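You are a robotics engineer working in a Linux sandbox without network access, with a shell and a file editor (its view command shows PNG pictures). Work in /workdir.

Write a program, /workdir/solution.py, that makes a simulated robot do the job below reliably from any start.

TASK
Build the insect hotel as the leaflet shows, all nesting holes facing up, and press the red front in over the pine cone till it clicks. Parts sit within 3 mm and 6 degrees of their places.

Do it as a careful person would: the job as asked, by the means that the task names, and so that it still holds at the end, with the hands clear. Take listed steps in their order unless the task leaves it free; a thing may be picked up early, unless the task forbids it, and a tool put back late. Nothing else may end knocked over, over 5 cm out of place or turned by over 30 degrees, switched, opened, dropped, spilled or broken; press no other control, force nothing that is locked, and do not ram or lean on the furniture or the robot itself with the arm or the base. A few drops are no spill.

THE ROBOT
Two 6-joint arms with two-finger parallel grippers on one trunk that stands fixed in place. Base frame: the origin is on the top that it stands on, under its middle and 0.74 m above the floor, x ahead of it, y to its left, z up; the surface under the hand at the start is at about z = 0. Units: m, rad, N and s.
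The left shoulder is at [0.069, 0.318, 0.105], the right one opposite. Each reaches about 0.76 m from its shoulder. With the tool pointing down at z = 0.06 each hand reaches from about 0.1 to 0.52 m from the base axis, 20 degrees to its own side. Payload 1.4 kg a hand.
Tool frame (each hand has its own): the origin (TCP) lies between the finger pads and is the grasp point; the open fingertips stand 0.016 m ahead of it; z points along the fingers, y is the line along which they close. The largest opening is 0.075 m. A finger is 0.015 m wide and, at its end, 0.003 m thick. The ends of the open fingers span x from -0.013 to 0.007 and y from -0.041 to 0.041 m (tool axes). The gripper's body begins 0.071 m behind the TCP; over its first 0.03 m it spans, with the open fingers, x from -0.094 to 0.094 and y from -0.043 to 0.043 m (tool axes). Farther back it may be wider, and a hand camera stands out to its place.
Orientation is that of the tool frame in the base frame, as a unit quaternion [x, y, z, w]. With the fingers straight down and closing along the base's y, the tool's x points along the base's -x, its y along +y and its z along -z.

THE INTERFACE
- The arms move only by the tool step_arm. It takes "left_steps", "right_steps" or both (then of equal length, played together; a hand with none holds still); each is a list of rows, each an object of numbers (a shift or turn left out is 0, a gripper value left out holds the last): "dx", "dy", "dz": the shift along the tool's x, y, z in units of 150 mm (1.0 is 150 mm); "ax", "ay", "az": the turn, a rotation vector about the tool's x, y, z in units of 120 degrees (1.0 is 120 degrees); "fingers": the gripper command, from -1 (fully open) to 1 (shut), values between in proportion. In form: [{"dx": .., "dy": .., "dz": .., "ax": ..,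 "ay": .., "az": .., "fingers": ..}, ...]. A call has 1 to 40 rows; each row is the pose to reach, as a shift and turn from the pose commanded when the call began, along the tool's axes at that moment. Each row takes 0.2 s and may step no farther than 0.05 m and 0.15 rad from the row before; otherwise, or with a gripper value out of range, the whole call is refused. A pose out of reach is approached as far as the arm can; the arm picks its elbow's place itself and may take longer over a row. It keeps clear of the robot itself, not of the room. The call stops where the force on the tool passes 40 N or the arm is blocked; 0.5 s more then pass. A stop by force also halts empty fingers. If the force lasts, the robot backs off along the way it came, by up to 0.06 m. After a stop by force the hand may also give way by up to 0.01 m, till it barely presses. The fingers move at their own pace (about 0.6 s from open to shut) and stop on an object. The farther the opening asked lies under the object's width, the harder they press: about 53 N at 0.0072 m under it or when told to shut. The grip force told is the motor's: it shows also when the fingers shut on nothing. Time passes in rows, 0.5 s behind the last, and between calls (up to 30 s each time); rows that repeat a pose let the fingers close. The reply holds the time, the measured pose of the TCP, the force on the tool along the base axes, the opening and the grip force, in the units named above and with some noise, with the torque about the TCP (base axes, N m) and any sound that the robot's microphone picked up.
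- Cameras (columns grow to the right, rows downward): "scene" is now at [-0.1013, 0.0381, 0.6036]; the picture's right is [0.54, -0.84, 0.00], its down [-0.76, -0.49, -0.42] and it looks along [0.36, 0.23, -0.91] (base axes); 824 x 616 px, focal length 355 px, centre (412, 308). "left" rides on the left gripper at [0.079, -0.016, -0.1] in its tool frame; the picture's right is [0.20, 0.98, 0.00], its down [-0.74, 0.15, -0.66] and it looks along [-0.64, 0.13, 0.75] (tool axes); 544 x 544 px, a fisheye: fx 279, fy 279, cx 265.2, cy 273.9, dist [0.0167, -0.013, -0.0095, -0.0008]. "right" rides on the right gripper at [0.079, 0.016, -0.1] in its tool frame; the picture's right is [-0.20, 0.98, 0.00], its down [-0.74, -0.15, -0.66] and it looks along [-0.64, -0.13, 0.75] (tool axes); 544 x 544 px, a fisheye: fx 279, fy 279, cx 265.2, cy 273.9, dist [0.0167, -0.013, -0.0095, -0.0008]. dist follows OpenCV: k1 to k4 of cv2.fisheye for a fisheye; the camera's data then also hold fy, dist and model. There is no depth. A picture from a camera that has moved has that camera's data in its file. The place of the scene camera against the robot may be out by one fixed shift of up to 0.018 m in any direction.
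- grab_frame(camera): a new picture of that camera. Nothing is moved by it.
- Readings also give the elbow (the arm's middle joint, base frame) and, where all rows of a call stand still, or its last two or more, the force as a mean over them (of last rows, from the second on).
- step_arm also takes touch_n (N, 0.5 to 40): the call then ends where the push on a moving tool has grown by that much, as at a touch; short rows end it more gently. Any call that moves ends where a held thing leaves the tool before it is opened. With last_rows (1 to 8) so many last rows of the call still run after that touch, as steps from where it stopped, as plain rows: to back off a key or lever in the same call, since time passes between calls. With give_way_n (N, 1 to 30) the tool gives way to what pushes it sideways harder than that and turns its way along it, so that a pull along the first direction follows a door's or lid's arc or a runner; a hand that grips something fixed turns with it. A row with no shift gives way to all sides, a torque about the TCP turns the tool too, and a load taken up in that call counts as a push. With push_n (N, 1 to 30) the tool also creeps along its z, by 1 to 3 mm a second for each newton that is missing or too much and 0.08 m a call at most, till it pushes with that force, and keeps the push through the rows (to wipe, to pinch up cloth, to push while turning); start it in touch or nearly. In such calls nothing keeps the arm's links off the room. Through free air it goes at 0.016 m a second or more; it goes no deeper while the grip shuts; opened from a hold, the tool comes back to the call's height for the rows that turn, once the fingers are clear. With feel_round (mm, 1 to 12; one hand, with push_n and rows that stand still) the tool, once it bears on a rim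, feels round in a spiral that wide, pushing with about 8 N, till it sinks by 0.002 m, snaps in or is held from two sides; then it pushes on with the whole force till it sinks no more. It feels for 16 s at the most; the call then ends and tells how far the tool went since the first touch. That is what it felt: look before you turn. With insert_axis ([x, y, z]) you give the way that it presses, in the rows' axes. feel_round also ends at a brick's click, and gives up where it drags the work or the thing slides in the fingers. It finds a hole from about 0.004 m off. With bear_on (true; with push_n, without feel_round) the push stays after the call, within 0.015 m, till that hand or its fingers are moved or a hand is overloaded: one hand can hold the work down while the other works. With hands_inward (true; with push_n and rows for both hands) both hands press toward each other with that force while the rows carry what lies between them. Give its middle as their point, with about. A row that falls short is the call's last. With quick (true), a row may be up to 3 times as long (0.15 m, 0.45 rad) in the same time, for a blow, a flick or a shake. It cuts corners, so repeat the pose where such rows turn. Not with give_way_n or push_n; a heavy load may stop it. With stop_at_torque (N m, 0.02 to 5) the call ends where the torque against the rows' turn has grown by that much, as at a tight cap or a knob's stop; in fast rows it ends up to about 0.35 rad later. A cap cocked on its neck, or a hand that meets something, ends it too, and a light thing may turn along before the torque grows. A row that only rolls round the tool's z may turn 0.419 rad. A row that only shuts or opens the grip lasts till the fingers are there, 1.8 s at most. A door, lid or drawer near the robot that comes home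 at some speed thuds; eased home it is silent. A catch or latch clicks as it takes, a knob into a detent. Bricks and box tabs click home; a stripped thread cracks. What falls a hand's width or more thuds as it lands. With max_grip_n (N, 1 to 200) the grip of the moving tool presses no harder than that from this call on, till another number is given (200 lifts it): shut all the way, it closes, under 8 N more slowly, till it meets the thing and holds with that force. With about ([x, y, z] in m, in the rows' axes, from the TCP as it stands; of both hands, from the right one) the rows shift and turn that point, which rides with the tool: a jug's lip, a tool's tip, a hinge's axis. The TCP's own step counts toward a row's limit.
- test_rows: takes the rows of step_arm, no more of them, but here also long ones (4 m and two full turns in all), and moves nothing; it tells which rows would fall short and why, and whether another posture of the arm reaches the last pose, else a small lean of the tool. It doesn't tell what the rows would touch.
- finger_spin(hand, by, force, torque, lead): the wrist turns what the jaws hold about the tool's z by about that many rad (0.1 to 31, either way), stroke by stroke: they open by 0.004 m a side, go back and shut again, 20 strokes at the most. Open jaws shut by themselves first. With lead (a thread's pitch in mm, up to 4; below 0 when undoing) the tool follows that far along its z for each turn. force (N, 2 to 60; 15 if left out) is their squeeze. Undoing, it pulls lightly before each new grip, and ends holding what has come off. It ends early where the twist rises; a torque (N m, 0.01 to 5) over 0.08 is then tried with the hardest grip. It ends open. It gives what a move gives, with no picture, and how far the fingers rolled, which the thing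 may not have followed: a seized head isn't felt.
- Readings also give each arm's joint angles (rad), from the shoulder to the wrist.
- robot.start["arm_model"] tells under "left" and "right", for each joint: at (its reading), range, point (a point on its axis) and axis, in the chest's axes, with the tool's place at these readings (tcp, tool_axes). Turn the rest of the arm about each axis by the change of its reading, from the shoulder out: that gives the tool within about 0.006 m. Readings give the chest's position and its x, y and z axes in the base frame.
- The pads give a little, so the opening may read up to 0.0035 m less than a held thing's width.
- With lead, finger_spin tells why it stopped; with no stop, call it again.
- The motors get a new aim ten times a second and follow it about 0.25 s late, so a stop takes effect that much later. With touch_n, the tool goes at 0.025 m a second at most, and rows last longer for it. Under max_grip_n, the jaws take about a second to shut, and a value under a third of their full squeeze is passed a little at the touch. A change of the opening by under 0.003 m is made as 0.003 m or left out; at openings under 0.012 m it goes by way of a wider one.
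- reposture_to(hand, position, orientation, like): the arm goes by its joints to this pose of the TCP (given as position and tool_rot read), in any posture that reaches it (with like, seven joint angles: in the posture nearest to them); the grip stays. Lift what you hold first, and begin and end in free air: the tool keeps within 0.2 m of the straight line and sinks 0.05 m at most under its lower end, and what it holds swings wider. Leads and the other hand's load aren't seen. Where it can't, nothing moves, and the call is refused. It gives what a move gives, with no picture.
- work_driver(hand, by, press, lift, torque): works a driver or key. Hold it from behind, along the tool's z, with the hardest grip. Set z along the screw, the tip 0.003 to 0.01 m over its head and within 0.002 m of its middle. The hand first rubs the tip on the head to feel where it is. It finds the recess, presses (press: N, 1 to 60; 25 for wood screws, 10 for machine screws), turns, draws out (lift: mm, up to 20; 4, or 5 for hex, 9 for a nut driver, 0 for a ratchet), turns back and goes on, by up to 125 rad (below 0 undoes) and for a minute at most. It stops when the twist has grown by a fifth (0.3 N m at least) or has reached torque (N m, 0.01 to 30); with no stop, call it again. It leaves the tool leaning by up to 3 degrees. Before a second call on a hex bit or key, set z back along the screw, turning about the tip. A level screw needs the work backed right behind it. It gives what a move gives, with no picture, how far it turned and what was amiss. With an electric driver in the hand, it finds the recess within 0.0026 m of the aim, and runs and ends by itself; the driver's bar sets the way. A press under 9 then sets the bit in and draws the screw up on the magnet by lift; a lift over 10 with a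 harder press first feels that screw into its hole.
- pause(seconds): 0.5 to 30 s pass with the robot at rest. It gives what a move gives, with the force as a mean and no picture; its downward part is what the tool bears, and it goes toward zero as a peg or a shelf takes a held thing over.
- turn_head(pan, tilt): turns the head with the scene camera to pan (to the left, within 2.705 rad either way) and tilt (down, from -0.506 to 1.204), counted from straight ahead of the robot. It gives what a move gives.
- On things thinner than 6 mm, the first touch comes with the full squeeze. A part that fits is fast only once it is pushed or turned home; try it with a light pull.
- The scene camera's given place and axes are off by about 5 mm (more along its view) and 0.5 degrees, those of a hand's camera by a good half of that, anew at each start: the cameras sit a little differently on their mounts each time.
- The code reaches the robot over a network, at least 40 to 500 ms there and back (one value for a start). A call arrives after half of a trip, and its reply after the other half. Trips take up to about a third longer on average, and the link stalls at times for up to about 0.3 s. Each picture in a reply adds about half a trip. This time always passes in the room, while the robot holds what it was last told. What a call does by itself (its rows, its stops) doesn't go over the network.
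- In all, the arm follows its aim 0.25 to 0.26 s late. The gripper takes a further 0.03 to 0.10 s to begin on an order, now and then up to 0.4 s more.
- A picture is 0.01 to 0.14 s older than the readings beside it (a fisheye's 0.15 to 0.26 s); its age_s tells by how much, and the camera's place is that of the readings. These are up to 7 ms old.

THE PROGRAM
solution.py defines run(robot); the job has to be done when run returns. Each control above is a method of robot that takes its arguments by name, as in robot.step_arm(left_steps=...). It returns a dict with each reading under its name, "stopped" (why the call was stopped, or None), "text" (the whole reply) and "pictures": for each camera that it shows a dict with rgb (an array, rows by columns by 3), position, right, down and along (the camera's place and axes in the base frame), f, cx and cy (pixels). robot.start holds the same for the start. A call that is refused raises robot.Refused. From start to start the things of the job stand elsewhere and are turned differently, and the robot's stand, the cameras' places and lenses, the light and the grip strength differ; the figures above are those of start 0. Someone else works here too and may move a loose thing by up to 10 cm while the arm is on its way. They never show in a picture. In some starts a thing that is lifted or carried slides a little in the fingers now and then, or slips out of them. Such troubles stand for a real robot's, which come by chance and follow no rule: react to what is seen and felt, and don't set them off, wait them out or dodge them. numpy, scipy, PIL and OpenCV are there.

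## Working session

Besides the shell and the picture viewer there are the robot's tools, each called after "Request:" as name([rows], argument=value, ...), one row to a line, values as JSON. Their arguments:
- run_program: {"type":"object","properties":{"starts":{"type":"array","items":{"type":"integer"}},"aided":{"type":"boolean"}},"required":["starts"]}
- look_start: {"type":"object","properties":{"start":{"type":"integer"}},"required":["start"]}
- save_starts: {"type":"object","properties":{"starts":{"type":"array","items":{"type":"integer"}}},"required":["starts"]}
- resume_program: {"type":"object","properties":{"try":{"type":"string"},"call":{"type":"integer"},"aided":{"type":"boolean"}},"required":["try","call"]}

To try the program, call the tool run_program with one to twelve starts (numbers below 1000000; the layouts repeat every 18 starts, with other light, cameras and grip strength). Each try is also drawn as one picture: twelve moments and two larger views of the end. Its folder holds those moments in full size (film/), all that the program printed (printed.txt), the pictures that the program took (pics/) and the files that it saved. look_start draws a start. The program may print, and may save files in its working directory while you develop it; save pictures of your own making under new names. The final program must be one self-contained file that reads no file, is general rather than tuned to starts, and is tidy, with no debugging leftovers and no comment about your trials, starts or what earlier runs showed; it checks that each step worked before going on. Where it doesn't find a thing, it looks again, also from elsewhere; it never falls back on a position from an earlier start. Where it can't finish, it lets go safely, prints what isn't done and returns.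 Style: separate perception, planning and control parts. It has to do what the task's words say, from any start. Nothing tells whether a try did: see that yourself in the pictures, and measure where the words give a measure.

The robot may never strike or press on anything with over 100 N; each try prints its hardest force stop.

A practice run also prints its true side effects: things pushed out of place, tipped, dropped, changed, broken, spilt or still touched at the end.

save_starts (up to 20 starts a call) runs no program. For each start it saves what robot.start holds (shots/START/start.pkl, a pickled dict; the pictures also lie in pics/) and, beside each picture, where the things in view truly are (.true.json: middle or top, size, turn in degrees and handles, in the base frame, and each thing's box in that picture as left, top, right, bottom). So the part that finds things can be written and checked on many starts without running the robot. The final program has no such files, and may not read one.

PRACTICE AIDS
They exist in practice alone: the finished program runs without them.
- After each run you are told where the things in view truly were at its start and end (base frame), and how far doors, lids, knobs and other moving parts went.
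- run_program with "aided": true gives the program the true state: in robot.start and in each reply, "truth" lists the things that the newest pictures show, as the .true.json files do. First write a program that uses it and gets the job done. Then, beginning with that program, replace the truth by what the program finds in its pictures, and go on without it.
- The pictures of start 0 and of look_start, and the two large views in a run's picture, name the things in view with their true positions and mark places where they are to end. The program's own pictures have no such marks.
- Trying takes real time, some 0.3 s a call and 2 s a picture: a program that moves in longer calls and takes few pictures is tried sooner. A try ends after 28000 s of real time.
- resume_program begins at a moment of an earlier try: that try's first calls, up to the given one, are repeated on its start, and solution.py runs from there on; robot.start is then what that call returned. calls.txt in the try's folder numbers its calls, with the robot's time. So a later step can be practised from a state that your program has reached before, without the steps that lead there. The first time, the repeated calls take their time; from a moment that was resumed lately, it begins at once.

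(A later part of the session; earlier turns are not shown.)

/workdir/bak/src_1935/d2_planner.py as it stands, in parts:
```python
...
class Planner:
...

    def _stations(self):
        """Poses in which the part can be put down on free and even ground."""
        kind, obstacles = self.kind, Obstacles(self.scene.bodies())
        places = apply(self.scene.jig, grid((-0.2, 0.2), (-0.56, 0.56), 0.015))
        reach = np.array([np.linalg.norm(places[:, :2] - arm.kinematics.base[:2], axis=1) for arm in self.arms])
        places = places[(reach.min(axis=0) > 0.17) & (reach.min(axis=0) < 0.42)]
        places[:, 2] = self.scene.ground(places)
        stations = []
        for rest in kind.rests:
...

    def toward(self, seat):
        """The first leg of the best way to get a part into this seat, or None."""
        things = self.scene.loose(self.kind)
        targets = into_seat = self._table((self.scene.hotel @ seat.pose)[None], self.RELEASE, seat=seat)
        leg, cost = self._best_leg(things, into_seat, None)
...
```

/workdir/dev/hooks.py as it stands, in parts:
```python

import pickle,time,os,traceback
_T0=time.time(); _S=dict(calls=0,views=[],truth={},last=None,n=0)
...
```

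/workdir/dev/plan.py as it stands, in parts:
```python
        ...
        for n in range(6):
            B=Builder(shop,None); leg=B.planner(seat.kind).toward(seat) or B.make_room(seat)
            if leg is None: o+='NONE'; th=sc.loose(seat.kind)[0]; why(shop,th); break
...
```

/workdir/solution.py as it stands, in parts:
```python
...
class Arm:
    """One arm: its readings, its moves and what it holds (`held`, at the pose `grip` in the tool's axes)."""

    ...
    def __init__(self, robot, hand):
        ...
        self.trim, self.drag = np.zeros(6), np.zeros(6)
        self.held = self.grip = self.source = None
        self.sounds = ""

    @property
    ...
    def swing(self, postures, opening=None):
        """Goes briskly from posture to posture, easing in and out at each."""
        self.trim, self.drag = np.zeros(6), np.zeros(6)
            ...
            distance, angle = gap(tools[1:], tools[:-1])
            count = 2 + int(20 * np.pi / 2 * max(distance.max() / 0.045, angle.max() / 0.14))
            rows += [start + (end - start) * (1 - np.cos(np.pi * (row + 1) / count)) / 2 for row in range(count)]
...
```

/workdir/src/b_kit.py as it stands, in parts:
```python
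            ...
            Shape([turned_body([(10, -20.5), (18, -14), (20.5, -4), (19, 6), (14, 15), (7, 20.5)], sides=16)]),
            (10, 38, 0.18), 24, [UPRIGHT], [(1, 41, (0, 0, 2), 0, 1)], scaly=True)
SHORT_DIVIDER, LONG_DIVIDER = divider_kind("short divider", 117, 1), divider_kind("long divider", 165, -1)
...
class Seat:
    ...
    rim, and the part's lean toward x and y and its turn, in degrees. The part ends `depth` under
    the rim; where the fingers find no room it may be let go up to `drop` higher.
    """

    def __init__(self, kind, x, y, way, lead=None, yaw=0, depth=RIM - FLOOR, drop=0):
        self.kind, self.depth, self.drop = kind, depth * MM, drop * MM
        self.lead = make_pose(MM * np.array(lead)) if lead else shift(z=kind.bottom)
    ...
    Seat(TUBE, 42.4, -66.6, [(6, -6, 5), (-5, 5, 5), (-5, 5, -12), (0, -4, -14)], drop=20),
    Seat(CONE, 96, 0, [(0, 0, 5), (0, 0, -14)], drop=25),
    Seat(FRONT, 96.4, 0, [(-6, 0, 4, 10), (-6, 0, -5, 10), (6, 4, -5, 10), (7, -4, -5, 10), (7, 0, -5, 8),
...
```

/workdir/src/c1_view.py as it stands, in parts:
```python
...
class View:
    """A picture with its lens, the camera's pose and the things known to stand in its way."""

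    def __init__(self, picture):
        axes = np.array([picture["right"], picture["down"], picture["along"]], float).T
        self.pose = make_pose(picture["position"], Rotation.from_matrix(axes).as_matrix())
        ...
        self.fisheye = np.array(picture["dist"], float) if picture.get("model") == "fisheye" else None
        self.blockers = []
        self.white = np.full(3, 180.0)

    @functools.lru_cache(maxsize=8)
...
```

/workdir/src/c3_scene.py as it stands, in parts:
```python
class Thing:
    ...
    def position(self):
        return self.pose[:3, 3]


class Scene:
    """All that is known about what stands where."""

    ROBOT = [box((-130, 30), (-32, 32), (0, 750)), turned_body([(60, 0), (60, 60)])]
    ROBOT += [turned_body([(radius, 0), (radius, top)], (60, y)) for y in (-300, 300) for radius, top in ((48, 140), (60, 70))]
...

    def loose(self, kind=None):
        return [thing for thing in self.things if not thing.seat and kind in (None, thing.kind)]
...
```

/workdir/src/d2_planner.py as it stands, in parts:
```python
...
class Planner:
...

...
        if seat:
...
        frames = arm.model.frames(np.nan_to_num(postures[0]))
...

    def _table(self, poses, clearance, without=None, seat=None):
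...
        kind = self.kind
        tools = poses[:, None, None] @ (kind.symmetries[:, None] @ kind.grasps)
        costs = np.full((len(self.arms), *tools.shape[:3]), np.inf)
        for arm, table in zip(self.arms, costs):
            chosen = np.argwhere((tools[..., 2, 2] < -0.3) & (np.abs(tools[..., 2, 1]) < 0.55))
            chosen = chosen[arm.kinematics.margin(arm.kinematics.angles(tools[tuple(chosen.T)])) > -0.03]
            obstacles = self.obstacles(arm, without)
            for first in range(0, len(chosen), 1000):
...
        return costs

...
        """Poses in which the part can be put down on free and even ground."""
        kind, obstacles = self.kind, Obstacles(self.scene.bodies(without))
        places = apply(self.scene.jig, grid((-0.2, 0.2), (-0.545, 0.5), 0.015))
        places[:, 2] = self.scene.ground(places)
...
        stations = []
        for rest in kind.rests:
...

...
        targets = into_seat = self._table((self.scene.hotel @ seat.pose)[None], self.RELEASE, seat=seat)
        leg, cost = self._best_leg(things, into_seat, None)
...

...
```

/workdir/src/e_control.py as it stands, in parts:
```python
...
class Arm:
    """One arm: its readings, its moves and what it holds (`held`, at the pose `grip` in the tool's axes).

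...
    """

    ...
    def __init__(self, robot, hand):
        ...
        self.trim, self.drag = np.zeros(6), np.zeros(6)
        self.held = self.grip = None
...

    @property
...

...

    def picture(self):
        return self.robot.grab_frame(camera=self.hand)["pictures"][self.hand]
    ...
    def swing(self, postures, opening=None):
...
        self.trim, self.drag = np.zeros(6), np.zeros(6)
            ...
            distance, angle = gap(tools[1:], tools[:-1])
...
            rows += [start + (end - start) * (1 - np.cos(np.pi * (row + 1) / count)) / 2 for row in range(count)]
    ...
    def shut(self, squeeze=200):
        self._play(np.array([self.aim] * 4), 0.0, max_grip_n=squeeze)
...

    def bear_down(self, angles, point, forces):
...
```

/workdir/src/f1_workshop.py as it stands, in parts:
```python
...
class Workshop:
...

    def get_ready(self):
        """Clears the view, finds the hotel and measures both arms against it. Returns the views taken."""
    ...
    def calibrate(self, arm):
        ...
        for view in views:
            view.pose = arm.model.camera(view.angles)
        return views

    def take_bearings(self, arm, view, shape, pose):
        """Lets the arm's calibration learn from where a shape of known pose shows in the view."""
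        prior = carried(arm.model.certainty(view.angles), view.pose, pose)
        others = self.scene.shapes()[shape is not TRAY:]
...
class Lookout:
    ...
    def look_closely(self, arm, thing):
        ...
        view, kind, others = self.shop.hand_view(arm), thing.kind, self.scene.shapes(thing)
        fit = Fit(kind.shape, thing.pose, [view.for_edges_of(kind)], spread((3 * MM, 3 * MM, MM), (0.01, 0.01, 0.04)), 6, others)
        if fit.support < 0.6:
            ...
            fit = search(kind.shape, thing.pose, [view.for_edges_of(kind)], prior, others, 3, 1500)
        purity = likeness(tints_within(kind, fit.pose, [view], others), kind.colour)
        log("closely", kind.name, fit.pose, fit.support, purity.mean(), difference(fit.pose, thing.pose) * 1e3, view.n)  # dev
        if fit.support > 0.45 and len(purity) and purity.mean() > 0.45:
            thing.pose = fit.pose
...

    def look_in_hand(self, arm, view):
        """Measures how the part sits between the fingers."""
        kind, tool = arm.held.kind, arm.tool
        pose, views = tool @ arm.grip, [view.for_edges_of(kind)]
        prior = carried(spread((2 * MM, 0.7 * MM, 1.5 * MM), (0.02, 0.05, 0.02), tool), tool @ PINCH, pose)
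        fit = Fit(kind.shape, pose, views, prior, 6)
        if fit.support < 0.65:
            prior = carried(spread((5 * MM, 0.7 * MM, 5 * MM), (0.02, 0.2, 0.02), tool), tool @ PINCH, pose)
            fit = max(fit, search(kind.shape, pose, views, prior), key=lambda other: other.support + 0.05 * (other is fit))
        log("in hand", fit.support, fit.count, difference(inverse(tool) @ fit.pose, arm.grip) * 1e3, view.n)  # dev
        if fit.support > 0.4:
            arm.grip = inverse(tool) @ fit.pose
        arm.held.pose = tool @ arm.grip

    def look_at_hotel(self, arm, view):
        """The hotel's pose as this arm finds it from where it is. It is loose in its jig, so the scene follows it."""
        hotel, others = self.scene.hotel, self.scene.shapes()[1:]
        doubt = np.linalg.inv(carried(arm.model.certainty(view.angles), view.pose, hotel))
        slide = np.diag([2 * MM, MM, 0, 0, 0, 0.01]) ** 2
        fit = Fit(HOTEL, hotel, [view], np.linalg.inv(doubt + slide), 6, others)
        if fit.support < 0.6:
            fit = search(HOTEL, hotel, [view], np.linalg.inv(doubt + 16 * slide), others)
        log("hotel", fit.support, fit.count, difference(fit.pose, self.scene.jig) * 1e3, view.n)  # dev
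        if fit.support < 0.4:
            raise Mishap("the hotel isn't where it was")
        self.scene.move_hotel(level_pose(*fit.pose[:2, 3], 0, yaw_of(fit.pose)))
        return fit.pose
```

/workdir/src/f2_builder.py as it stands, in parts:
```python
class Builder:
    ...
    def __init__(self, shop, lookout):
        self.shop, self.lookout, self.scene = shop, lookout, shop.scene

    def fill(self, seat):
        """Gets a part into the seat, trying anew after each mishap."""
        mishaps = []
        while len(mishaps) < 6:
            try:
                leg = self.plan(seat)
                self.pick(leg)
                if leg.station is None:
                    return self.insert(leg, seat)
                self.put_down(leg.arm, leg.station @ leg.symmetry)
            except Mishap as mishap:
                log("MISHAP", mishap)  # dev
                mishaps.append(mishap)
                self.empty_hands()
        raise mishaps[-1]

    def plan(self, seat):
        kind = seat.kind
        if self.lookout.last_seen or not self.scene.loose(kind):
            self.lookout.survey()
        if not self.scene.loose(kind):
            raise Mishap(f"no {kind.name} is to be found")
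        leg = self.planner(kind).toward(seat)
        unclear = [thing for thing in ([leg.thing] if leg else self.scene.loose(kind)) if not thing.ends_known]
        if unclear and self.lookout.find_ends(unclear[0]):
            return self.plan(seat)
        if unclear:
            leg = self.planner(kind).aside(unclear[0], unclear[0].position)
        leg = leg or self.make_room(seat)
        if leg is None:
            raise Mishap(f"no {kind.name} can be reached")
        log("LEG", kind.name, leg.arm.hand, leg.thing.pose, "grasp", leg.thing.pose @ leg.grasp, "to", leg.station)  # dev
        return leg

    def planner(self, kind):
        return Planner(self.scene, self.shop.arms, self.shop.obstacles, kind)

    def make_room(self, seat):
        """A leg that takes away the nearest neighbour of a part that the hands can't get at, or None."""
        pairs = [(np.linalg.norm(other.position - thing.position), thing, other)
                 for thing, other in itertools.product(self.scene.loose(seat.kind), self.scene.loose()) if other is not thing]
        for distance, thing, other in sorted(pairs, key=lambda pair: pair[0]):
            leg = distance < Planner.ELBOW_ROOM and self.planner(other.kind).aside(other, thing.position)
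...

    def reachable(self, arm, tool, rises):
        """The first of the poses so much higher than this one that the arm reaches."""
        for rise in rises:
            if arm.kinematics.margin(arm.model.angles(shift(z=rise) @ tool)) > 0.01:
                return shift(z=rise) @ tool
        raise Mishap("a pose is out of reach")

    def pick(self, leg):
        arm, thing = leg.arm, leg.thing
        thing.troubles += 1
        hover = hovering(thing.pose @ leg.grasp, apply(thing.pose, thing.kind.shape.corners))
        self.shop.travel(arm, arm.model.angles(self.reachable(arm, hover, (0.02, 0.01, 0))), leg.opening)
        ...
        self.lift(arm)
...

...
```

```bash
cd /workdir && cp -r src bak/src_1935 && cat > /tmp/e1.py <<'EOF'
exec(open('/workdir/dev/ed.py').read())
s=open('/workdir/src/d2_planner.py').read()
a=s.index('    def _table(self'); b=s.index('    def _stations(self')
s=s[:a]+'''    def _costs(self, arm, poses, tools, openings, obstacles, seat=None):
        """What it costs the arm to hold the part in each pose with that tool pose, and to open the fingers there."""
        way = [tools, hovering(tools, apply(poses, self.kind.shape.corners))]
        if seat:
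            way += [self.scene.hotel @ step @ inverse(poses[0]) @ tools for step in (seat.above, seat.way[-1])]
        postures = np.array([arm.model.angles(step, 2) for step in way])
        margin = leeway(arm, postures).min(axis=0)
        frames = arm.model.frames(np.nan_to_num(postures[0]))
        drop = np.maximum(-headroom(frames, openings, obstacles), 0)
        crowding = np.clip((-headroom(frames, openings, obstacles, True) - drop) / (10 * MM), 0, 1)
        costs = np.maximum(1 - margin / 0.25, 0) ** 2 + drop / (15 * MM if seat else 0.6 * MM) + 0.5 * crowding
        costs += 1 + tools[:, 2, 2] + 3 * np.abs(tools[:, 2, 1])
        if seat and self.kind is FRONT:
            costs += np.linalg.norm(frames[:, 3:5, :2, 3] - tools[:, None, :2, 3], axis=2).sum(axis=1) / 0.1
        for setback in arm.setbacks:
            distance = np.linalg.norm(tools[:, :2, 3] - setback[:2, 3], axis=1)
            costs += 2 * np.exp(-(distance / 0.025) ** 2 - (gap(tools, setback)[1] / 0.35) ** 2)
        return np.where((margin > 0.04) & (drop <= (seat.drop if seat else 3 * MM)), costs, np.inf)

    def _table(self, poses, clearance, without=None, seat=None):
        """The costs of all grasps of the part in these poses, with the fingers opened by so much."""
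        kind = self.kind
        tools = poses[:, None, None] @ (kind.symmetries[:, None] @ kind.grasps)
        costs = np.full((len(self.arms), *tools.shape[:3]), np.inf)
        for arm, table in zip(self.arms, costs):
            chosen = np.argwhere((tools[..., 2, 2] < -0.3) & (np.abs(tools[..., 2, 1]) < 0.55))
            chosen = chosen[arm.kinematics.margin(arm.kinematics.angles(tools[tuple(chosen.T)])) > -0.03]
            obstacles = self.obstacles(arm, without)
            for first in range(0, len(chosen), 1000):
                index = pose, _, grasp = tuple(chosen[first:first + 1000].T)
                openings = np.minimum(kind.widths[grasp] + clearance, FULL_OPENING)
                table[index] = self._costs(arm, poses[pose], tools[index], openings, obstacles, seat)
        return costs

'''+s[b:]
open('/workdir/src/d2_planner.py','w').write(s)
sub('d2','''    def _stations(self):''','''    def _stations(self, without=None):''')
sub('d2','Obstacles(self.scene.bodies())','Obstacles(self.scene.bodies(without))')
sub('d2','''grid((-0.2, 0.2), (-0.56, 0.56), 0.015))
        reach = np.array([np.linalg.norm(places[:, :2] - arm.kinematics.base[:2], axis=1) for arm in self.arms])
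        places = places[(reach.min(axis=0) > 0.17) & (reach.min(axis=0) < 0.42)]
        places[:, 2] = self.scene.ground(places)
''','''grid((-0.2, 0.2), (-0.545, 0.5), 0.015))
        places[:, 2] = self.scene.ground(places)
        reach = np.min([np.linalg.norm(places[:, :2] - arm.kinematics.base[:2], axis=1) for arm in self.arms], axis=0)
        places = places[(reach > 0.17) & (reach < 0.42) & (places[:, 2] < (MAT_TOP + 1) * MM)]
''')
sub('d2','''    def toward(self, seat):
        """The first leg of the best way to get a part into this seat, or None."""
        things = self.scene.loose(self.kind)
''','''    def toward(self, seat, things):
        """The first leg of the best way to get one of these things into the seat, or None."""
''')
open('/workdir/src/d2_planner.py','a').write('''
    def refuge(self, arm):
        """A station at which the arm can put down what it holds, or None."""
        poses = (self._stations(arm.held)[:, None] @ self.kind.symmetries).reshape(-1, 4, 4)
        poses = poses[(poses @ inverse(arm.grip))[:, 2, 2] < -0.3]
        opening = min(arm.opening + self.CLEARANCES[0], FULL_OPENING)
        costs = self._costs(arm, poses, poses @ inverse(arm.grip), opening, self.obstacles(arm, arm.held))
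        return poses[costs.argmin()] if np.isfinite(costs).any() else None
''')

# control
sub('e','''    """One arm: its readings, its moves and what it holds (`held`, at the pose `grip` in the tool's axes)."""''',
'''    """One arm: its readings, its moves and what it holds (`held`, at the pose `grip` in the tool's axes).

    `setbacks` are tool poses at which something went wrong for it.
    """''')
sub('e','''        self.held = self.grip = self.source = None
        self.sounds = ""
''','''        self.held = self.grip = None
        self.span, self.sounds, self.setbacks = 0.0, "", []
''')
sub('e','''    def picture(self):''','''    def has_lost_its_load(self):
        if self.reply["stopped"]:
            self.reply = self.robot.pause(seconds=1.0)
        return self.opening < self.span - 4.5 * MM

    def picture(self):''')
sub('e','''        """Goes briskly from posture to posture, easing in and out at each."""''','''        """Goes from posture to posture, easing in and out at each; briskly if the hand is empty."""''')
sub('e','''            count = 2 + int(20 * np.pi / 2 * max(distance.max() / 0.045, angle.max() / 0.14))''',
'''            count = 2 + int(20 * np.pi / 2 * max(distance.max() / (0.024 if self.held else 0.045), angle.max() / 0.14))''')
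sub('e','''        self._play(np.array([self.aim] * 4), 0.0, max_grip_n=squeeze)
''','''        self._play(np.array([self.aim] * 4), 0.0, max_grip_n=squeeze)
        self.span = self.opening
''')
EOF
python3 /tmp/e1.py; sed -n 1,40p dev/mock.py | cut -c1-220; grep -n "def pause\|def reposture\|def step_arm" dev/mock.py
```

```text
"""mock.py START [extra.py]: runs the dev build against a kinematic stand-in with a crude renderer."""
import sys,os,pickle,glob,shutil
S=int(sys.argv[1]); EXTRA=[os.path.abspath(a) for a in sys.argv[2:]]
exec(open('/workdir/dev/lib.py').read())
COL={'bamboo tube':(170,150,70),'drilled block':(165,120,75),'nesting brick':(190,110,80),'reed bundle':(150,130,70),'pine cone':(80,55,35),'short divider':(200,170,120),'long divider':(200,170,120),'red front':(150,35,3
WOOD=(200,170,115)
class Mock:
    class Refused(Exception): pass
    def __init__(s,n):
        shop=fake_shop(n); s.sc=shop.scene; s.start=shop.robot.start; s.K={a.hand:a.kinematics for a in shop.arms}; s.mount={a.hand:a.model.mount for a in shop.arms}
        s.T={a.hand:a.reading for a in shop.arms}; s.w={h:.075 for h in HANDS}; s.held={h:None for h in HANDS}; s.C=dict(s.T); s.rays={}; s.n=0; s.hook=None
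    def reply(s,**k):
        r={'stopped':None,'text':''}
        for h in HANDS: r.update({h+'_position':s.T[h][:3,3].tolist(),h+'_tool_rot':Rotation.from_matrix(s.T[h][:3,:3]).as_quat().tolist(),h+'_width':s.w[h],h+'_wrist_force':[0,0,0],h+'_joint angles':[0]*7})
        return {**r,**k}
    def reposture_to(s,**k): return s.reply()
    def turn_head(s,**k): return s.reply()
    def pause(s,**k): return s.reply()
    def release(s,h):
        th=s.held[h][0]; s.held[h]=None; sc=s.sc; loc=inverse(sc.hotel)@th.pose
        if HOTEL_BULK.distance(np.append(loc[:2,3],.03))<.012: th.pose[2,3]=[x for x in SEATS if x.kind is th.kind][0].pose[2,3]; th.seat=1
        else: th.pose[2,3]+=sc.ground(th.position)-apply(th.pose,th.kind.shape.corners)[:,2].min()
    def step_arm(s,**k):
        s.n+=1; extra={}
        for h in HANDS:
            rows=k.get(h+'_steps') or []; T0=s.C[h]; assert len(rows)<=40
            for r in rows:
                T=T0@nudged(np.eye(4),[r[a]*f for a,f in zip(('dx','dy','dz','ax','ay','az'),[.15]*3+[120*DEG]*3)]); d,a=gap(T,s.C[h])
                if d>.0501 or a>.1501: raise s.Refused('row too long %s %s'%(d,a))
                s.C[h]=T
                if s.held[h]:
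                    K=s.K[h]; q=K.angles(T); T=K.tool(q-K.torques(q,(T@s.held[h][1])[:3,3],[0,0,s.held[h][0].kind.weight])/Arm.STIFFNESS)
                q=s.K[h].angles(T); T=s.K[h].tool(np.clip(s.K[h].angles(s.T[h]),q-Arm.FRICTION,q+Arm.FRICTION))
                if s.held[h]:
                    th=s.held[h][0]; P=T@s.held[h][1]
                    if th.kind is FRONT and P[2,3]<.066 and abs(th.pose[1,3]-s.sc.hotel[1,3])<.03:
                        T=s.T[h]
                        if P[2,3]<.04: extra['heard']='snap'
                    else: th.pose=P
                s.T[h]=T
16:    def reposture_to(s,**k): return s.reply()
18:    def pause(s,**k): return s.reply()
23:    def step_arm(s,**k):
```

```bash
cd /workdir && cat > /tmp/e2.py <<'EOF'
exec(open('/workdir/dev/ed.py').read())
s=open('/workdir/src/f2_builder.py').read()
def rep(a,b,new):
    global s
    i=s.index(a); j=s.index(b,i) if b else len(s); s=s[:i]+new+s[j:]
rep('    def fill(self','    def planner(self','''    def fill(self, seat):
        """Gets a part into the seat, trying anew after each mishap."""
        for _ in range(14):
            leg = self.plan(seat)
            try:
                self.pick(leg)
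                if leg.station is None:
                    return self.insert(leg, seat)
                self.put_down(leg.arm, leg.station @ leg.symmetry)
            except Mishap:
                log("MISHAP", sys.exc_info()[1])  # dev
                self.recover(leg.arm)
        raise Mishap(f"every try with the {seat.kind.name} went wrong")

    def plan(self, seat):
        """The next leg toward filling the seat. Where there is none, it looks for the parts anew."""
        kind = seat.kind
        for _ in range(3):
            with contextlib.suppress(Mishap):
                if self.lookout.last_seen or not self.scene.loose(kind):
                    self.lookout.survey()
                leg = self.scene.loose(kind) and self.next_leg(seat)
                if leg:
                    log("LEG", leg.thing.kind.name, leg.arm.hand, leg.thing.pose, "grasp", leg.thing.pose @ leg.grasp, "to", leg.station)  # dev
                    return leg
            log("MISHAP no plan for", kind.name)  # dev
            for thing in self.scene.loose(kind):
                self.lookout.forget(thing)
        raise Mishap(f"no {kind.name} is to be found within reach")

    def next_leg(self, seat):
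        things = self.scene.loose(seat.kind)
        things = [thing for thing in things if self.scene.is_at_the_hotel(thing.position)] or things
        leg = self.planner(seat.kind).toward(seat, things)
        unclear = [thing for thing in ([leg.thing] if leg else things) if not thing.ends_known]
        if unclear and self.lookout.find_ends(unclear[0]):
            return self.next_leg(seat)
        if unclear:
            leg = self.planner(seat.kind).aside(unclear[0], unclear[0].position)
        return leg or self.make_room(things)

''')
rep('    def make_room(self','        for distance, thing','''    def make_room(self, things):
        """A leg that takes away the nearest neighbour of things that the hands can't get at, or None."""
        pairs = [(np.linalg.norm(other.position - thing.position), thing, other)
                 for thing, other in itertools.product(things, self.scene.loose()) if other is not thing]
''')
rep('    def reachable(self','    def jiggle(self','''    def reachable(self, arm, tool, rises):
        """The first of the poses so much higher than this one that the arm reaches."""
        for rise in rises:
            if leeway(arm, arm.model.angles(shift(z=rise) @ tool)) > 0.01:
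                return shift(z=rise) @ tool
        raise Mishap("a pose is out of reach")

    def go_to(self, arm, tool, rises, opening=None):
        self.goal = tool
        self.shop.travel(arm, arm.model.angles(self.reachable(arm, tool, rises)), opening)

    def pick(self, leg):
        arm, thing = leg.arm, leg.thing
        thing.troubles += 1
        self.go_to(arm, hovering(thing.pose @ leg.grasp, thing.corners), (0.02, 0.01, 0), leg.opening)
        self.lookout.look_closely(arm, thing)
        tool = thing.pose @ leg.grasp
        hover = hovering(tool, thing.corners)
        arm.glide([hover], 6 * MM)
        arm.settle(hover, PINCH[:3, 3], 1.5 * MM)
        arm.glide([tool], 5 * MM)
        log("at grasp", difference(arm.tool, tool)[:3] * 1e3, true_state(thing))  # dev
        if gap(arm.tool, tool)[0] > 9 * MM:
            arm.glide([hover], 6 * MM)
            raise Mishap(f"the fingers don't get round the {thing.kind.name}")
        arm.shut(thing.kind.squeeze)
        log("shut", arm.opening * 1e3, leg.width * 1e3, difference(arm.tool, tool) * 1e3)  # dev
        if not -5 * MM < arm.opening - leg.width < 3.5 * MM:
            arm.open(leg.opening)
            arm.glide([hover], 6 * MM)
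            self.lookout.forget(thing)
            raise Mishap(f"the fingers didn't close on the {thing.kind.name}")
        arm.held, arm.grip = thing, inverse(arm.tool) @ thing.pose
        arm.grip[1, 3] = inverse(leg.grasp)[1, 3]
        self.lift(arm)
        self.lookout.look_in_hand(arm, self.shop.hand_view(arm))

    def clearance(self, arm):
        """How far the load could sink before it touches something."""
        return self.shop.obstacles(arm, arm.held).headroom(apply(arm.tool @ arm.grip, arm.held.kind.shape.points), 1) + 4 * MM

    def lift(self, arm):
        """Raises the load straight up until it is clear of its neighbours."""
        rise = max(25 * MM, 12 * MM - self.clearance(arm))
        arm.glide([self.reachable(arm, arm.tool, np.linspace(rise, 0, 8))], 6 * MM)
        self.check_hold(arm)

    def check_hold(self, arm):
        if arm.has_lost_its_load():
            thing, arm.held = arm.held, None
            thing.pose = arm.tool @ arm.grip
            self.lookout.forget(thing)
            raise Mishap(f"the {thing.kind.name} slipped out of the fingers")

    def carry(self, arm, pose):
        """Brings the load to this pose or a little below."""
        self.go_to(arm, pose @ inverse(arm.grip), (0, -0.005, -0.01))
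        self.check_hold(arm)

    def put_down(self, arm, pose):
        thing = arm.held
        self.carry(arm, shift(z=25 * MM) @ pose)
        is_seen = self.lookout.look_in_hand(arm, self.shop.hand_view(arm))
        arm.glide([shift(z=height) @ pose @ inverse(arm.grip) for height in (12 * MM, -3 * MM)])
        self.check_hold(arm)
        log("put down", difference(arm.tool @ arm.grip, pose) * 1e3)  # dev
        thing.pose, thing.troubles = pose, thing.troubles - 1
        self.let_go(arm, Planner.CLEARANCES[0])
        if not is_seen:
            self.lookout.forget(thing)

    def let_go(self, arm, clearance):
        hover, arm.held = hovering(arm.tool, arm.held.corners), None
        arm.open(arm.opening + 2 * MM + clearance)
        arm.glide([self.reachable(arm, hover, rises) for rises in ((0, -0.005, -0.01), (0.02, 0.01, 0, -0.005, -0.01))], 5 * MM)

    def recover(self, arm):
        """After a mishap, notes where it happened and sets down what the hand holds."""
        with contextlib.suppress(Mishap):
            if arm.held:
                self.check_hold(arm)
            if not self.lookout.last_seen:
                arm.setbacks.append(self.goal)
        for _ in range(3):
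            station = arm.held and self.planner(arm.held.kind).refuge(arm)
            try:
                if station is not None:
                    arm.held.troubles += 1
                    self.put_down(arm, station)
            except Mishap:
                log("MISHAP in recovery", sys.exc_info()[1])  # dev
                arm.setbacks.append(self.goal)
        if arm.held:
            self.set_down_on_the_spot(arm)

    def set_down_on_the_spot(self, arm):
        with contextlib.suppress(Mishap):
            arm.glide([self.reachable(arm, arm.tool, np.linspace(-max(self.clearance(arm), 0), 0, 8))])
        arm.held.pose = arm.tool @ arm.grip
        self.lookout.forget(arm.held)
        with contextlib.suppress(Mishap):
            self.let_go(arm, Planner.RELEASE)

    def insert(self, leg, seat):
        arm, thing = leg.arm, leg.thing
        for _ in range(3):
            self.carry(arm, self.scene.hotel @ seat.above @ leg.symmetry)
            if not thing.kind.scaly:
                arm.shut()
            view = self.shop.hand_view(arm)
            if not self.lookout.look_in_hand(arm, view):
                raise Mishap(f"the {thing.kind.name} has shifted in the fingers")
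            hotel, arm.sounds = self.lookout.look_at_hotel(view), ""
            if self.lead_in(arm, seat, hotel, leg.symmetry @ inverse(arm.grip)):
                if thing.kind is not FRONT or self.press_home(arm):
                    break
            self.lift(arm)
        else:
            raise Mishap(f"the {thing.kind.name} doesn't go in")
        thing.pose, thing.seat = self.scene.hotel @ seat.pose @ leg.symmetry, seat
        with contextlib.suppress(Mishap):
            self.let_go(arm, Planner.RELEASE)
        self.check_seat(arm, thing, seat)

    def check_seat(self, arm, thing, seat):
        """Looks whether the part sits in its seat. If it sits badly and can be taken again, it counts as loose."""
        pose = self.lookout.look_into_hotel(thing, [self.shop.hand_view(arm)])
        if pose is None:
            self.lookout.forget(thing)
            raise Mishap(f"the {thing.kind.name} isn't in its place")
        if not self.scene.sits_well(thing, pose) and thing.kind is not FRONT and thing.troubles < 4:
            thing.pose = pose
            if self.planner(thing.kind).toward(seat, [thing]):
                thing.seat = None
                raise Mishap(f"the {thing.kind.name} sits badly")

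    def lead_in(self, arm, seat, hotel, holding):
        """Takes the load along the seat's way and down. Tells whether it went in."""
        lead, way, home = (inverse(holding) @ seat.lead)[:3, 3], hotel @ seat.way @ holding, hotel @ seat.home @ holding
        frames = arm.model.frames(np.nan_to_num(arm.model.angles(self.scene.hotel @ seat.pose @ holding))[None])
        room = headroom(frames, arm.opening + 2 * MM + Planner.RELEASE, self.shop.obstacles(arm, arm.held))[0]
        if -room > seat.drop + 8 * MM:
            raise Mishap("the fingers have no room in the hotel")
        end = shift(z=np.clip(-room, -2 * MM, seat.drop)) @ home

        def has_reached(tool, or_under=-1.0):
            self.check_hold(arm)
            log("  reached", (apply(arm.tool, lead) - apply(hotel @ seat.pose @ holding, lead)) * 1e3, (apply(tool, lead) - apply(hotel @ seat.pose @ holding, lead)) * 1e3, difference(arm.tool, tool)[3:] * 1e3, arm.reply[arm.hand + "_wrist_force"])  # dev
            return apply(arm.tool, lead)[2] < max(max(apply(tool, lead)[2], apply(home, lead)[2]) + 4.5 * MM, or_under)

        arm.glide(way[:1], 4 * MM)
        log("  start", (apply(arm.tool, lead) - apply(way[0], lead)) * 1e3, "room", room * 1e3)  # dev
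        arm.settle(way[0], lead)
        if np.linalg.norm(apply(arm.tool, lead) - apply(way[0], lead)) > 5 * MM:
            return False
        for step in way[1:-1] if STEPWISE(seat) else []:  # dev
            arm.glide([step], 2.5 * MM)  # dev
            log("  step", (apply(arm.tool, lead) - apply(hotel @ seat.pose @ holding, lead)) * 1e3, (apply(step, lead) - apply(hotel @ seat.pose @ holding, lead)) * 1e3, difference(arm.tool, step)[3:] * 1e3)  # dev
            way = way[-2:]  # dev
        arm.glide(way[1:], 2.5 * MM)
        if not has_reached(way[-1], or_under=hotel[2, 3] + (RIM - 4) * MM):
            return False
        arm.glide([end], 4 * MM)
        for _ in range(3):
            if has_reached(end):
                return True
            self.jiggle(arm, end)
        return has_reached(end)

''')
rep('def run(robot)',None,'''def run(robot):
    shop, left_to_do = Workshop(robot), list(SEATS)
    try:
        views = shop.get_ready()
        lookout = Lookout(shop)
        lookout.survey(views)
        builder = Builder(shop, lookout)
        left_to_do = chosen_seats(shop)  # dev
        while left_to_do:
            builder.fill(left_to_do[0])
            del left_to_do[0]
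        for thing in lookout.misplaced_parts():
            log("MISPLACED", thing.kind.name)  # dev
            print(f"Not sure that it sits in its place: a {thing.kind.name}.")
    except (Mishap, robot.Refused) as trouble:
        log("GIVEN UP", trouble)  # dev
        print(f"Stopped: {trouble}. Not put in: {', '.join(seat.kind.name for seat in left_to_do) or 'nothing'}.")
    shop.stand_back()
''')
s=s.replace('''shop, lookout, shop.scene
''','''shop, lookout, shop.scene
        self.goal = None
''',1)
open('/workdir/src/f2_builder.py','w').write(s)

sub('c3','''        return self.pose[:3, 3]

''','''        return self.pose[:3, 3]

    @property
    def corners(self):
        return apply(self.pose, self.kind.shape.corners)

''')
sub('c3','''    def loose(self, kind=None):''','''    def is_at_the_hotel(self, point):
        return HOTEL_BULK.distance(np.append(apply(inverse(self.hotel), point)[:2], 0.03)) < 10 * MM

    def sits_well(self, thing, pose):
        """Whether a part in this pose would be in its seat."""
        error = inverse(self.hotel @ thing.seat.pose) @ pose
        return np.linalg.norm(error[:2, 3]) < thing.seat.slack and error[2, 3] < 4 * MM and error[2, 2] > np.cos(8 * DEG)

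    def loose(self, kind=None):''')
sub('b','''the rim; where the fingers find no room it may be let go up to `drop` higher.
''','''the rim; where the fingers find no room it may be let go up to `drop` higher. It may be off by
    `slack` as long as it lacks the neighbours that will push it into place.
''')
sub('b','''depth=RIM - FLOOR, drop=0):
        self.kind, self.depth, self.drop = kind, depth * MM, drop * MM''','''depth=RIM - FLOOR, drop=0, slack=4.5):
        self.kind, self.depth, self.drop, self.slack = kind, depth * MM, drop * MM, slack * MM''')
sub('b','(0, 0, -14)], drop=25)','(0, 0, -14)], drop=25, slack=2.8)')
sub('b','[(1, 41, (0, 0, 2), 0, 1)]','[(1, 41, (0, 0, 8), 0, 1)]')

sub('f1','''    def get_ready(self):''','''    def stand_back(self):
        for arm in self.arms * 2 if self.scene else ():
            with contextlib.suppress(Mishap, self.robot.Refused):
                self.park(arm)

    def get_ready(self):''')
sub('f1','''        view.pose = arm.model.camera(view.angles)
        return self._prepared''','''        view.pose, view.certainty = arm.model.camera(view.angles), arm.model.certainty(view.angles)
        return self._prepared''')
sub('f1','''carried(arm.model.certainty(view.angles), view.pose, pose)''','''carried(view.certainty, view.pose, pose)''')
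sub('f1','''        purity = likeness(tints_within(kind, fit.pose, [view], others), kind.colour)
        log("closely", kind.name, fit.pose, fit.support, purity.mean(),''','''        solid = has_colour(tints_within(kind, fit.pose, [view], others), ANY_PART)
        log("closely", kind.name, fit.pose, fit.support, solid.mean(),''')
sub('f1','len(purity) and purity.mean() > 0.45','len(solid) and solid.mean() > 0.65')
sub('f1','spread((3 * MM, 3 * MM, MM), (0.01, 0.01, 0.04))','spread((3 * MM, 3 * MM, MM), (0.015, 0.015, 0.04))')
s=open('/workdir/src/f1_workshop.py').read()
rep('    def look_in_hand(self',None,'''    def look_in_hand(self, arm, view):
        """Measures how the part sits between the fingers. Tells whether it could."""
        kind, tool = arm.held.kind, arm.tool
        pose, views, fit = tool @ arm.grip, [view.for_edges_of(kind)], None
        for slide, swing in ((2 * MM, 0.05), (5 * MM, 0.2), (8 * MM, 0.6)):
            angles = (0.005, 0.005, 0.005) if kind.scaly else (0.02, swing, 0.02)
            prior = carried(spread((slide, 0.7 * MM, 0.8 * slide), angles, tool), tool @ PINCH, pose)
            if fit is None:
                fit = Fit(kind.shape, pose, views, prior, 6)
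            elif fit.support < 0.65:
                fit = max(fit, search(kind.shape, pose, views, prior), key=lambda other: other.support + swing / 4 * (other is fit))
        log("in hand", fit.support, fit.count, difference(inverse(tool) @ fit.pose, arm.grip) * 1e3, view.n)  # dev
        if fit.support > 0.4:
            arm.grip = inverse(tool) @ fit.pose
        arm.held.pose = tool @ arm.grip
        log("   ", true_state(arm.held))  # dev
        return fit.support > 0.4 or kind.scaly

    def look_at_hotel(self, view):
        """The hotel's pose as a hand finds it from where it is. It is loose in its jig, so the scene follows it."""
        hotel, others = self.scene.hotel, self.scene.shapes()[1:]
        doubt = np.linalg.inv(carried(view.certainty, view.pose, hotel))
        slide = np.diag([2 * MM, MM, 0, 0, 0, 0.01]) ** 2
        fit = Fit(HOTEL, hotel, [view], np.linalg.inv(doubt + slide), 6, others)
        if fit.support < 0.6:
            fit = search(HOTEL, hotel, [view], np.linalg.inv(doubt + 25 * slide), others)
        log("hotel", fit.support, fit.count, difference(fit.pose, self.scene.jig) * 1e3, view.n)  # dev
        if fit.support < 0.4:
            raise Mishap("the hotel isn't where it was")
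        self.scene.move_hotel(level_pose(*fit.pose[:2, 3], 0, yaw_of(fit.pose)))
        return fit.pose

    def look_into_hotel(self, thing, views):
        """The pose of a part that was put in, or None if it isn't there. While it seems amiss, more views are added."""
        kind = thing.kind
        for more in (False, True, True):
            if more:
                self.look_anew(apply(thing.pose, [0, 0, kind.top]), views)
            with contextlib.suppress(Mishap):
                found = self.look_at_hotel(views[-1])
                views[-1].in_hotel = inverse(found) @ views[-1].pose
            edged = [copy.copy(view.for_edges_of(kind)) for view in views if view.in_hotel is not None]
            for view in edged:
                view.pose = self.scene.hotel @ view.in_hotel
            wanted, others = thing.pose, self.scene.shapes(thing)
            lean = 0.005 if kind.scaly else 0.03
            fit = Fit(kind.shape, wanted, edged, spread((2 * MM, 2 * MM, lean / 15), lean), 6, others)
            if fit.support < 0.55 and edged:
                wider = search(kind.shape, wanted, edged, spread((5 * MM, 5 * MM, lean / 6), 3 * lean), others)
                fit = wider if wider.support > fit.support + 0.1 else fit
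            log("SEATED", kind.name, fit.support, difference(fit.pose, wanted) * 1e3, true_state(thing), views[-1].n)  # dev
            if fit.support > 0.55 and self.scene.sits_well(thing, fit.pose):
                break
        return fit.pose if fit.support > 0.35 else None

    def misplaced_parts(self):
        """A last look at the hotel: those of its visible parts that don't sit well."""
        views = []
        self.look_anew(apply(self.scene.hotel, [0.02, 0, 0.07]), views)
        things = [thing for thing in self.scene.things if views and thing.seat and thing.kind is not CONE]
        poses = [self.look_into_hotel(thing, views) for thing in things]
        return [thing for thing, pose in zip(things, poses) if pose is None or not self.scene.sits_well(thing, pose)]
''')
open('/workdir/src/f1_workshop.py','w').write(s)
sub('c1','''        self.blockers = []
''','''        self.blockers = []
        self.angles = self.certainty = self.in_hotel = None
''')
sub('c1','''"""A picture with its lens, the camera's pose and the things known to stand in its way."""''','''"""A picture with its lens, the camera's pose and the things known to stand in its way.

    A hand's view also keeps the arm's `angles`, the `certainty` of its pose and, once measured, its pose `in_hotel`.
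    """''')
EOF
python3 /tmp/e2.py; sed -i 's/^import pickle,time,os,traceback/import pickle,time,os,traceback,sys/' dev/hooks.py; sed -i 's/B.planner(seat.kind).toward(seat) or B.make_room(seat)/B.planner(seat.kind).toward(seat,sc.loose(seat.kind)) or B.make_room(sc.loose(seat.kind))/' dev/plan.py
cat dev/lib.py | cut -c1-260; grep -h "cone" runs/015_start*/log.txt | grep "closely\|SEATED" | cut -c1-170 | head -20
```

```text
import glob,pickle,sys,time,json,os
os.environ.setdefault('OMP_NUM_THREADS','1'); os.environ.setdefault('OPENBLAS_NUM_THREADS','1')
for _f in sorted(glob.glob('/workdir/src/*.py')): exec(compile(open(_f).read(),_f,'exec'))
np.set_printoptions(precision=2,suppress=True,linewidth=200)
OFF={0:(.35,.25),1:(.4,.2),7:(.4,.2),13:(.4,.2),4:(.4,.1),8:(.4,.1),11:(.4,.1),12:(.4,.1),16:(.4,-.05),10:(.4,-.1),6:(.4,-.2)}
def true_hotel(s): o=OFF.get(s%18,(.4,0)); return shift(o[0]-.105,o[1]+.02)
BYNAME={k.name:k for k in KINDS}
def draw(v,items,sc=1,gam=1):
    im=cv2.resize((255*(v.rgb/255.)**gam).astype(np.uint8),None,fx=sc,fy=sc,interpolation=cv2.INTER_CUBIC)
    for n,it in enumerate(items):
        for u in v.outline(*it)[2]: cv2.circle(im,tuple((((u+.5)*sc-.5)*16).round().astype(int)),8,[(0,255,255),(255,0,255),(0,255,0),(0,0,255)][n%4],-1,cv2.LINE_AA,4)
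    return np.ascontiguousarray(im[...,::-1])
def sheet(ims,cols,out='/workdir/view/a.png'):
    h,w=max(i.shape[0] for i in ims),max(i.shape[1] for i in ims); ims=[np.pad(i,((0,h-i.shape[0]),(0,w-i.shape[1]),(0,0))) for i in ims]
    while len(ims)%cols: ims.append(ims[0]*0)
    cv2.imwrite(out,np.vstack([np.hstack(ims[i:i+cols]) for i in range(0,len(ims),cols)]))
_SH={}
def load_view(f):
    d=pickle.load(open(f,'rb')); v=View.__new__(View); v.__dict__=d; v.rgb=cv2.imdecode(d['rgb'],-1); bl=[]
    for cs,p,g in d['blockers']:
        k=np.vstack(cs).tobytes()
        if k not in _SH: _SH[k]=Shape([Solid(c) for c in cs],spacing=1)
        bl.append((_SH[k],p,g))
    v.blockers=bl; return v
def rundir(s,n=None): return sorted(glob.glob('/workdir/runs/%s_start%d'%('%03d'%n if n else '*',s)))[-1]
def survey_dir(s): return rundir(s,9 if s in(0,5) else 10 if s in(2,3,4,6,7,8,9) else 11)
def run_hotel(d):
    w=[l for l in open(d+'/log.txt') if ' hotel <' in l][0].split('<')[1].split(); return level_pose(float(w[0])*MM,float(w[1])*MM,0,float(w[3][3:])*DEG)
def load_run(d): return run_hotel(d),[load_view(f) for f in sorted(glob.glob(d+'/views/*.pkl'))]
exec(open('/workdir/dev/hooks.py').read().split('def log')[0])
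VERB=[os.environ.get('V')]
def log(*a):
    if VERB[0]: print(*map(_fmt,a))
def all_truth(s,V,H):
    out=[]
    for v in V[::-1]:
        for t in v.truth or []:
            if t['name'] in [*BYNAME,'gable front'] and not any(o['name']==t['name'] and np.linalg.norm(np.subtract(o['centre'],t['centre']))<.01 for o in out): out.append(dict(t))
    for t in out: t['p']=apply(H@inverse(true_hotel(s)),t['centre']); t['kind']=BYNAME.get(t['name'],FRONT)
    return out
def repose(H,V):
    for v in V[17:]:
        f=Fit(TRAY,H,[v],carried(spread(2*MM,.006),v.pose,H),12,[(HOTEL,H)]); log('    marks tray',f.support,f.count)
        if f.support>.4: v.pose=H@inverse(f.pose)@v.pose
class FakeRobot:
    def __init__(s,n): s.start=pickle.load(open('/workdir/shots/%d/start.pkl'%n,'rb'))
    def grab_frame(s,camera): return s.start
def fake_shop(s):
    shop=Workshop(FakeRobot(s)); shop.scene=sc=Scene(true_hotel(s)); M=true_hotel(s)@inverse(run_hotel(survey_dir(s)))
    for n,p in pickle.load(open('/workdir/dev/scene%d.pkl'%s,'rb')):
        p=M@p; k=BYNAME[n]
        if k is BOARD and p[0,0]<0: p=p@turn(2,np.pi)
        if abs(p[2,2])<.5 and sc.off_the_mat(apply(p,[0,0,.03]))<sc.off_the_mat(p[:3,3]): p=p@UPSIDE_DOWN
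        sc.things.append(Thing(k,p))
    while sc.missing(TUBE): sc.things.append(Thing(TUBE,make_pose({0:(.3,.649,.046),7:(.245,.57,.046)}[s])))
    return shop
 564 1586 closely pine cone <395.0 439.0 32.5 yaw-3.5 lean0.0,0.0> 0.715 1 [-0.6 -0.3 0.5 -0.6 0.4 -6.8] 152
 580 1615 SEATED pine cone 0.072 [-0.3 -0.6 1.0 0.2 -0.1 -3.3] TRUE-believed [4.2 -5.6 0.5] tilt 0 [] 156
 620 1576 closely pine cone <450.9 193.6 31.5 yaw-10.2 lean0.1,-0.0> 0.563 0.9 [2.0 0.9 -0.7 0.2 2.5 21.1] 172
 634 1603 SEATED pine cone 0.0214 [0.67 -0.36 0.77 0.05 0.20 0.05] TRUE-believed [-7.4 0.6 0.5] tilt 0 [] 176
 426 1263 closely pine cone <474.2 32.6 31.5 yaw-6.0 lean0.1,0.0> 0.593 1 [0.8 -1.2 -0.7 -0.7 1.2 -68.2] 127
 429 1267 closely pine cone <475.4 30.7 32.2 yaw-5.6 lean0.1,0.0> 0.644 1 [1.3 -1.9 0.7 -0.3 1.1 6.7] 129
 444 1291 SEATED pine cone 0.0228 [-0.16 -0.32 -0.19 -0.30 0.06 0.15] TRUE-believed [-0.21 0.15 0.50] tilt 0 [] 133
 340  944 closely pine cone <471.0 297.6 33.3 yaw7.5 lean0.2,-0.0> 0.603 1 [-0.6 -0.0 1.2 -0.2 2.3 13.2] 106
 354  967 SEATED pine cone 0 [0.00 0.00 0.00 0.00 -0.00 0.00] TRUE-believed [-0.20 1.33 0.50] tilt 0 [] 110
 617 1581 closely pine cone <470.1 193.9 32.0 yaw5.4 lean0.1,-0.1> 0.566 1 [0.2 1.4 0.3 1.4 0.9 3.9] 210
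 384 1210 closely pine cone <487.1 57.9 31.3 yaw2.7 lean0.1,-0.0> 0.592 0.9 [0.3 1.2 -1.1 -0.1 1.6 24.1] 120
 400 1241 SEATED pine cone 0.12 [1.7 0.7 2.3 2.9 6.0 0.5] TRUE-believed [6.3 4.4 0.5] tilt 0 [] 124
 609 1732 closely pine cone <471.0 295.1 32.0 yaw-0.2 lean0.2,0.0> 0.605 0.967 [-1.61 -0.36 0.46 -1.04 3.07 -2.71] 162
 623 1757 SEATED pine cone 0 [0.00 0.00 0.00 0.00 0.00 0.00] TRUE-believed [0.85 -1.30 0.50] tilt 0 [] 166
 406 1182 closely pine cone <455.9 251.8 33.5 yaw1.1 lean0.0,-0.2> 0.725 1 [-0.3 2.5 1.6 2.4 0.1 -12.5] 128
 420 1211 SEATED pine cone 0.272 [-1.2 -1.2 -0.9 8.5 -16.9 1.0] TRUE-believed [0.44 2.90 0.50] tilt 0 [] 132
  63  181 closely pine cone <473.6 182.9 33.0 yaw11.5 lean0.0,0.0> 0.632 1 [-1.8 -0.1 1.0 -0.5 0.6 -3.9] 25
```

```bash
cd /workdir && cat > dev/cone2.py <<'EOF'
exec(open('/workdir/dev/lib.py').read())
import re
ims=[];ms=[];ms2=[]
for f in sorted(glob.glob('/workdir/runs/015_start*/log.txt')):
    L=open(f).read().split('\n')
    for i,l in enumerate(L):
        if 'SEATED pine' in l:
            v=load_view(os.path.dirname(f)+'/views/%03d.pkl'%int(l.split()[-1])); H=run_hotel(os.path.dirname(f))
            H=search(HOTEL,H,[v],spread(6*MM,.03)).pose
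            e=np.array(list(map(float,re.search(r'believed \[([^\]]*)\]',l)[1].split())))*MM
            P=H@SEATS[15].pose; u=v.project(P[:3,3]).astype(int); sl=np.s_[max(u[1]-55,0):u[1]+55,max(u[0]-55,0):u[0]+55]
            t=tints_of(v.smoothed()/v.white)
            R=lambda a: cv2.resize(a[sl],(198,198))
            ims.append(R(v.rgb[...,::-1])); ms.append(R(cv2.applyColorMap(np.clip((t[...,0]-10)*8,0,255).astype(np.uint8),cv2.COLORMAP_JET)))
            ms2.append(R(cv2.applyColorMap(np.clip(t[...,2]*255,0,255).astype(np.uint8),cv2.COLORMAP_JET)))
sheet(ims+ms+ms2,len(ims))
EOF
python3 dev/cone2.py
```

```text
(no output)
```

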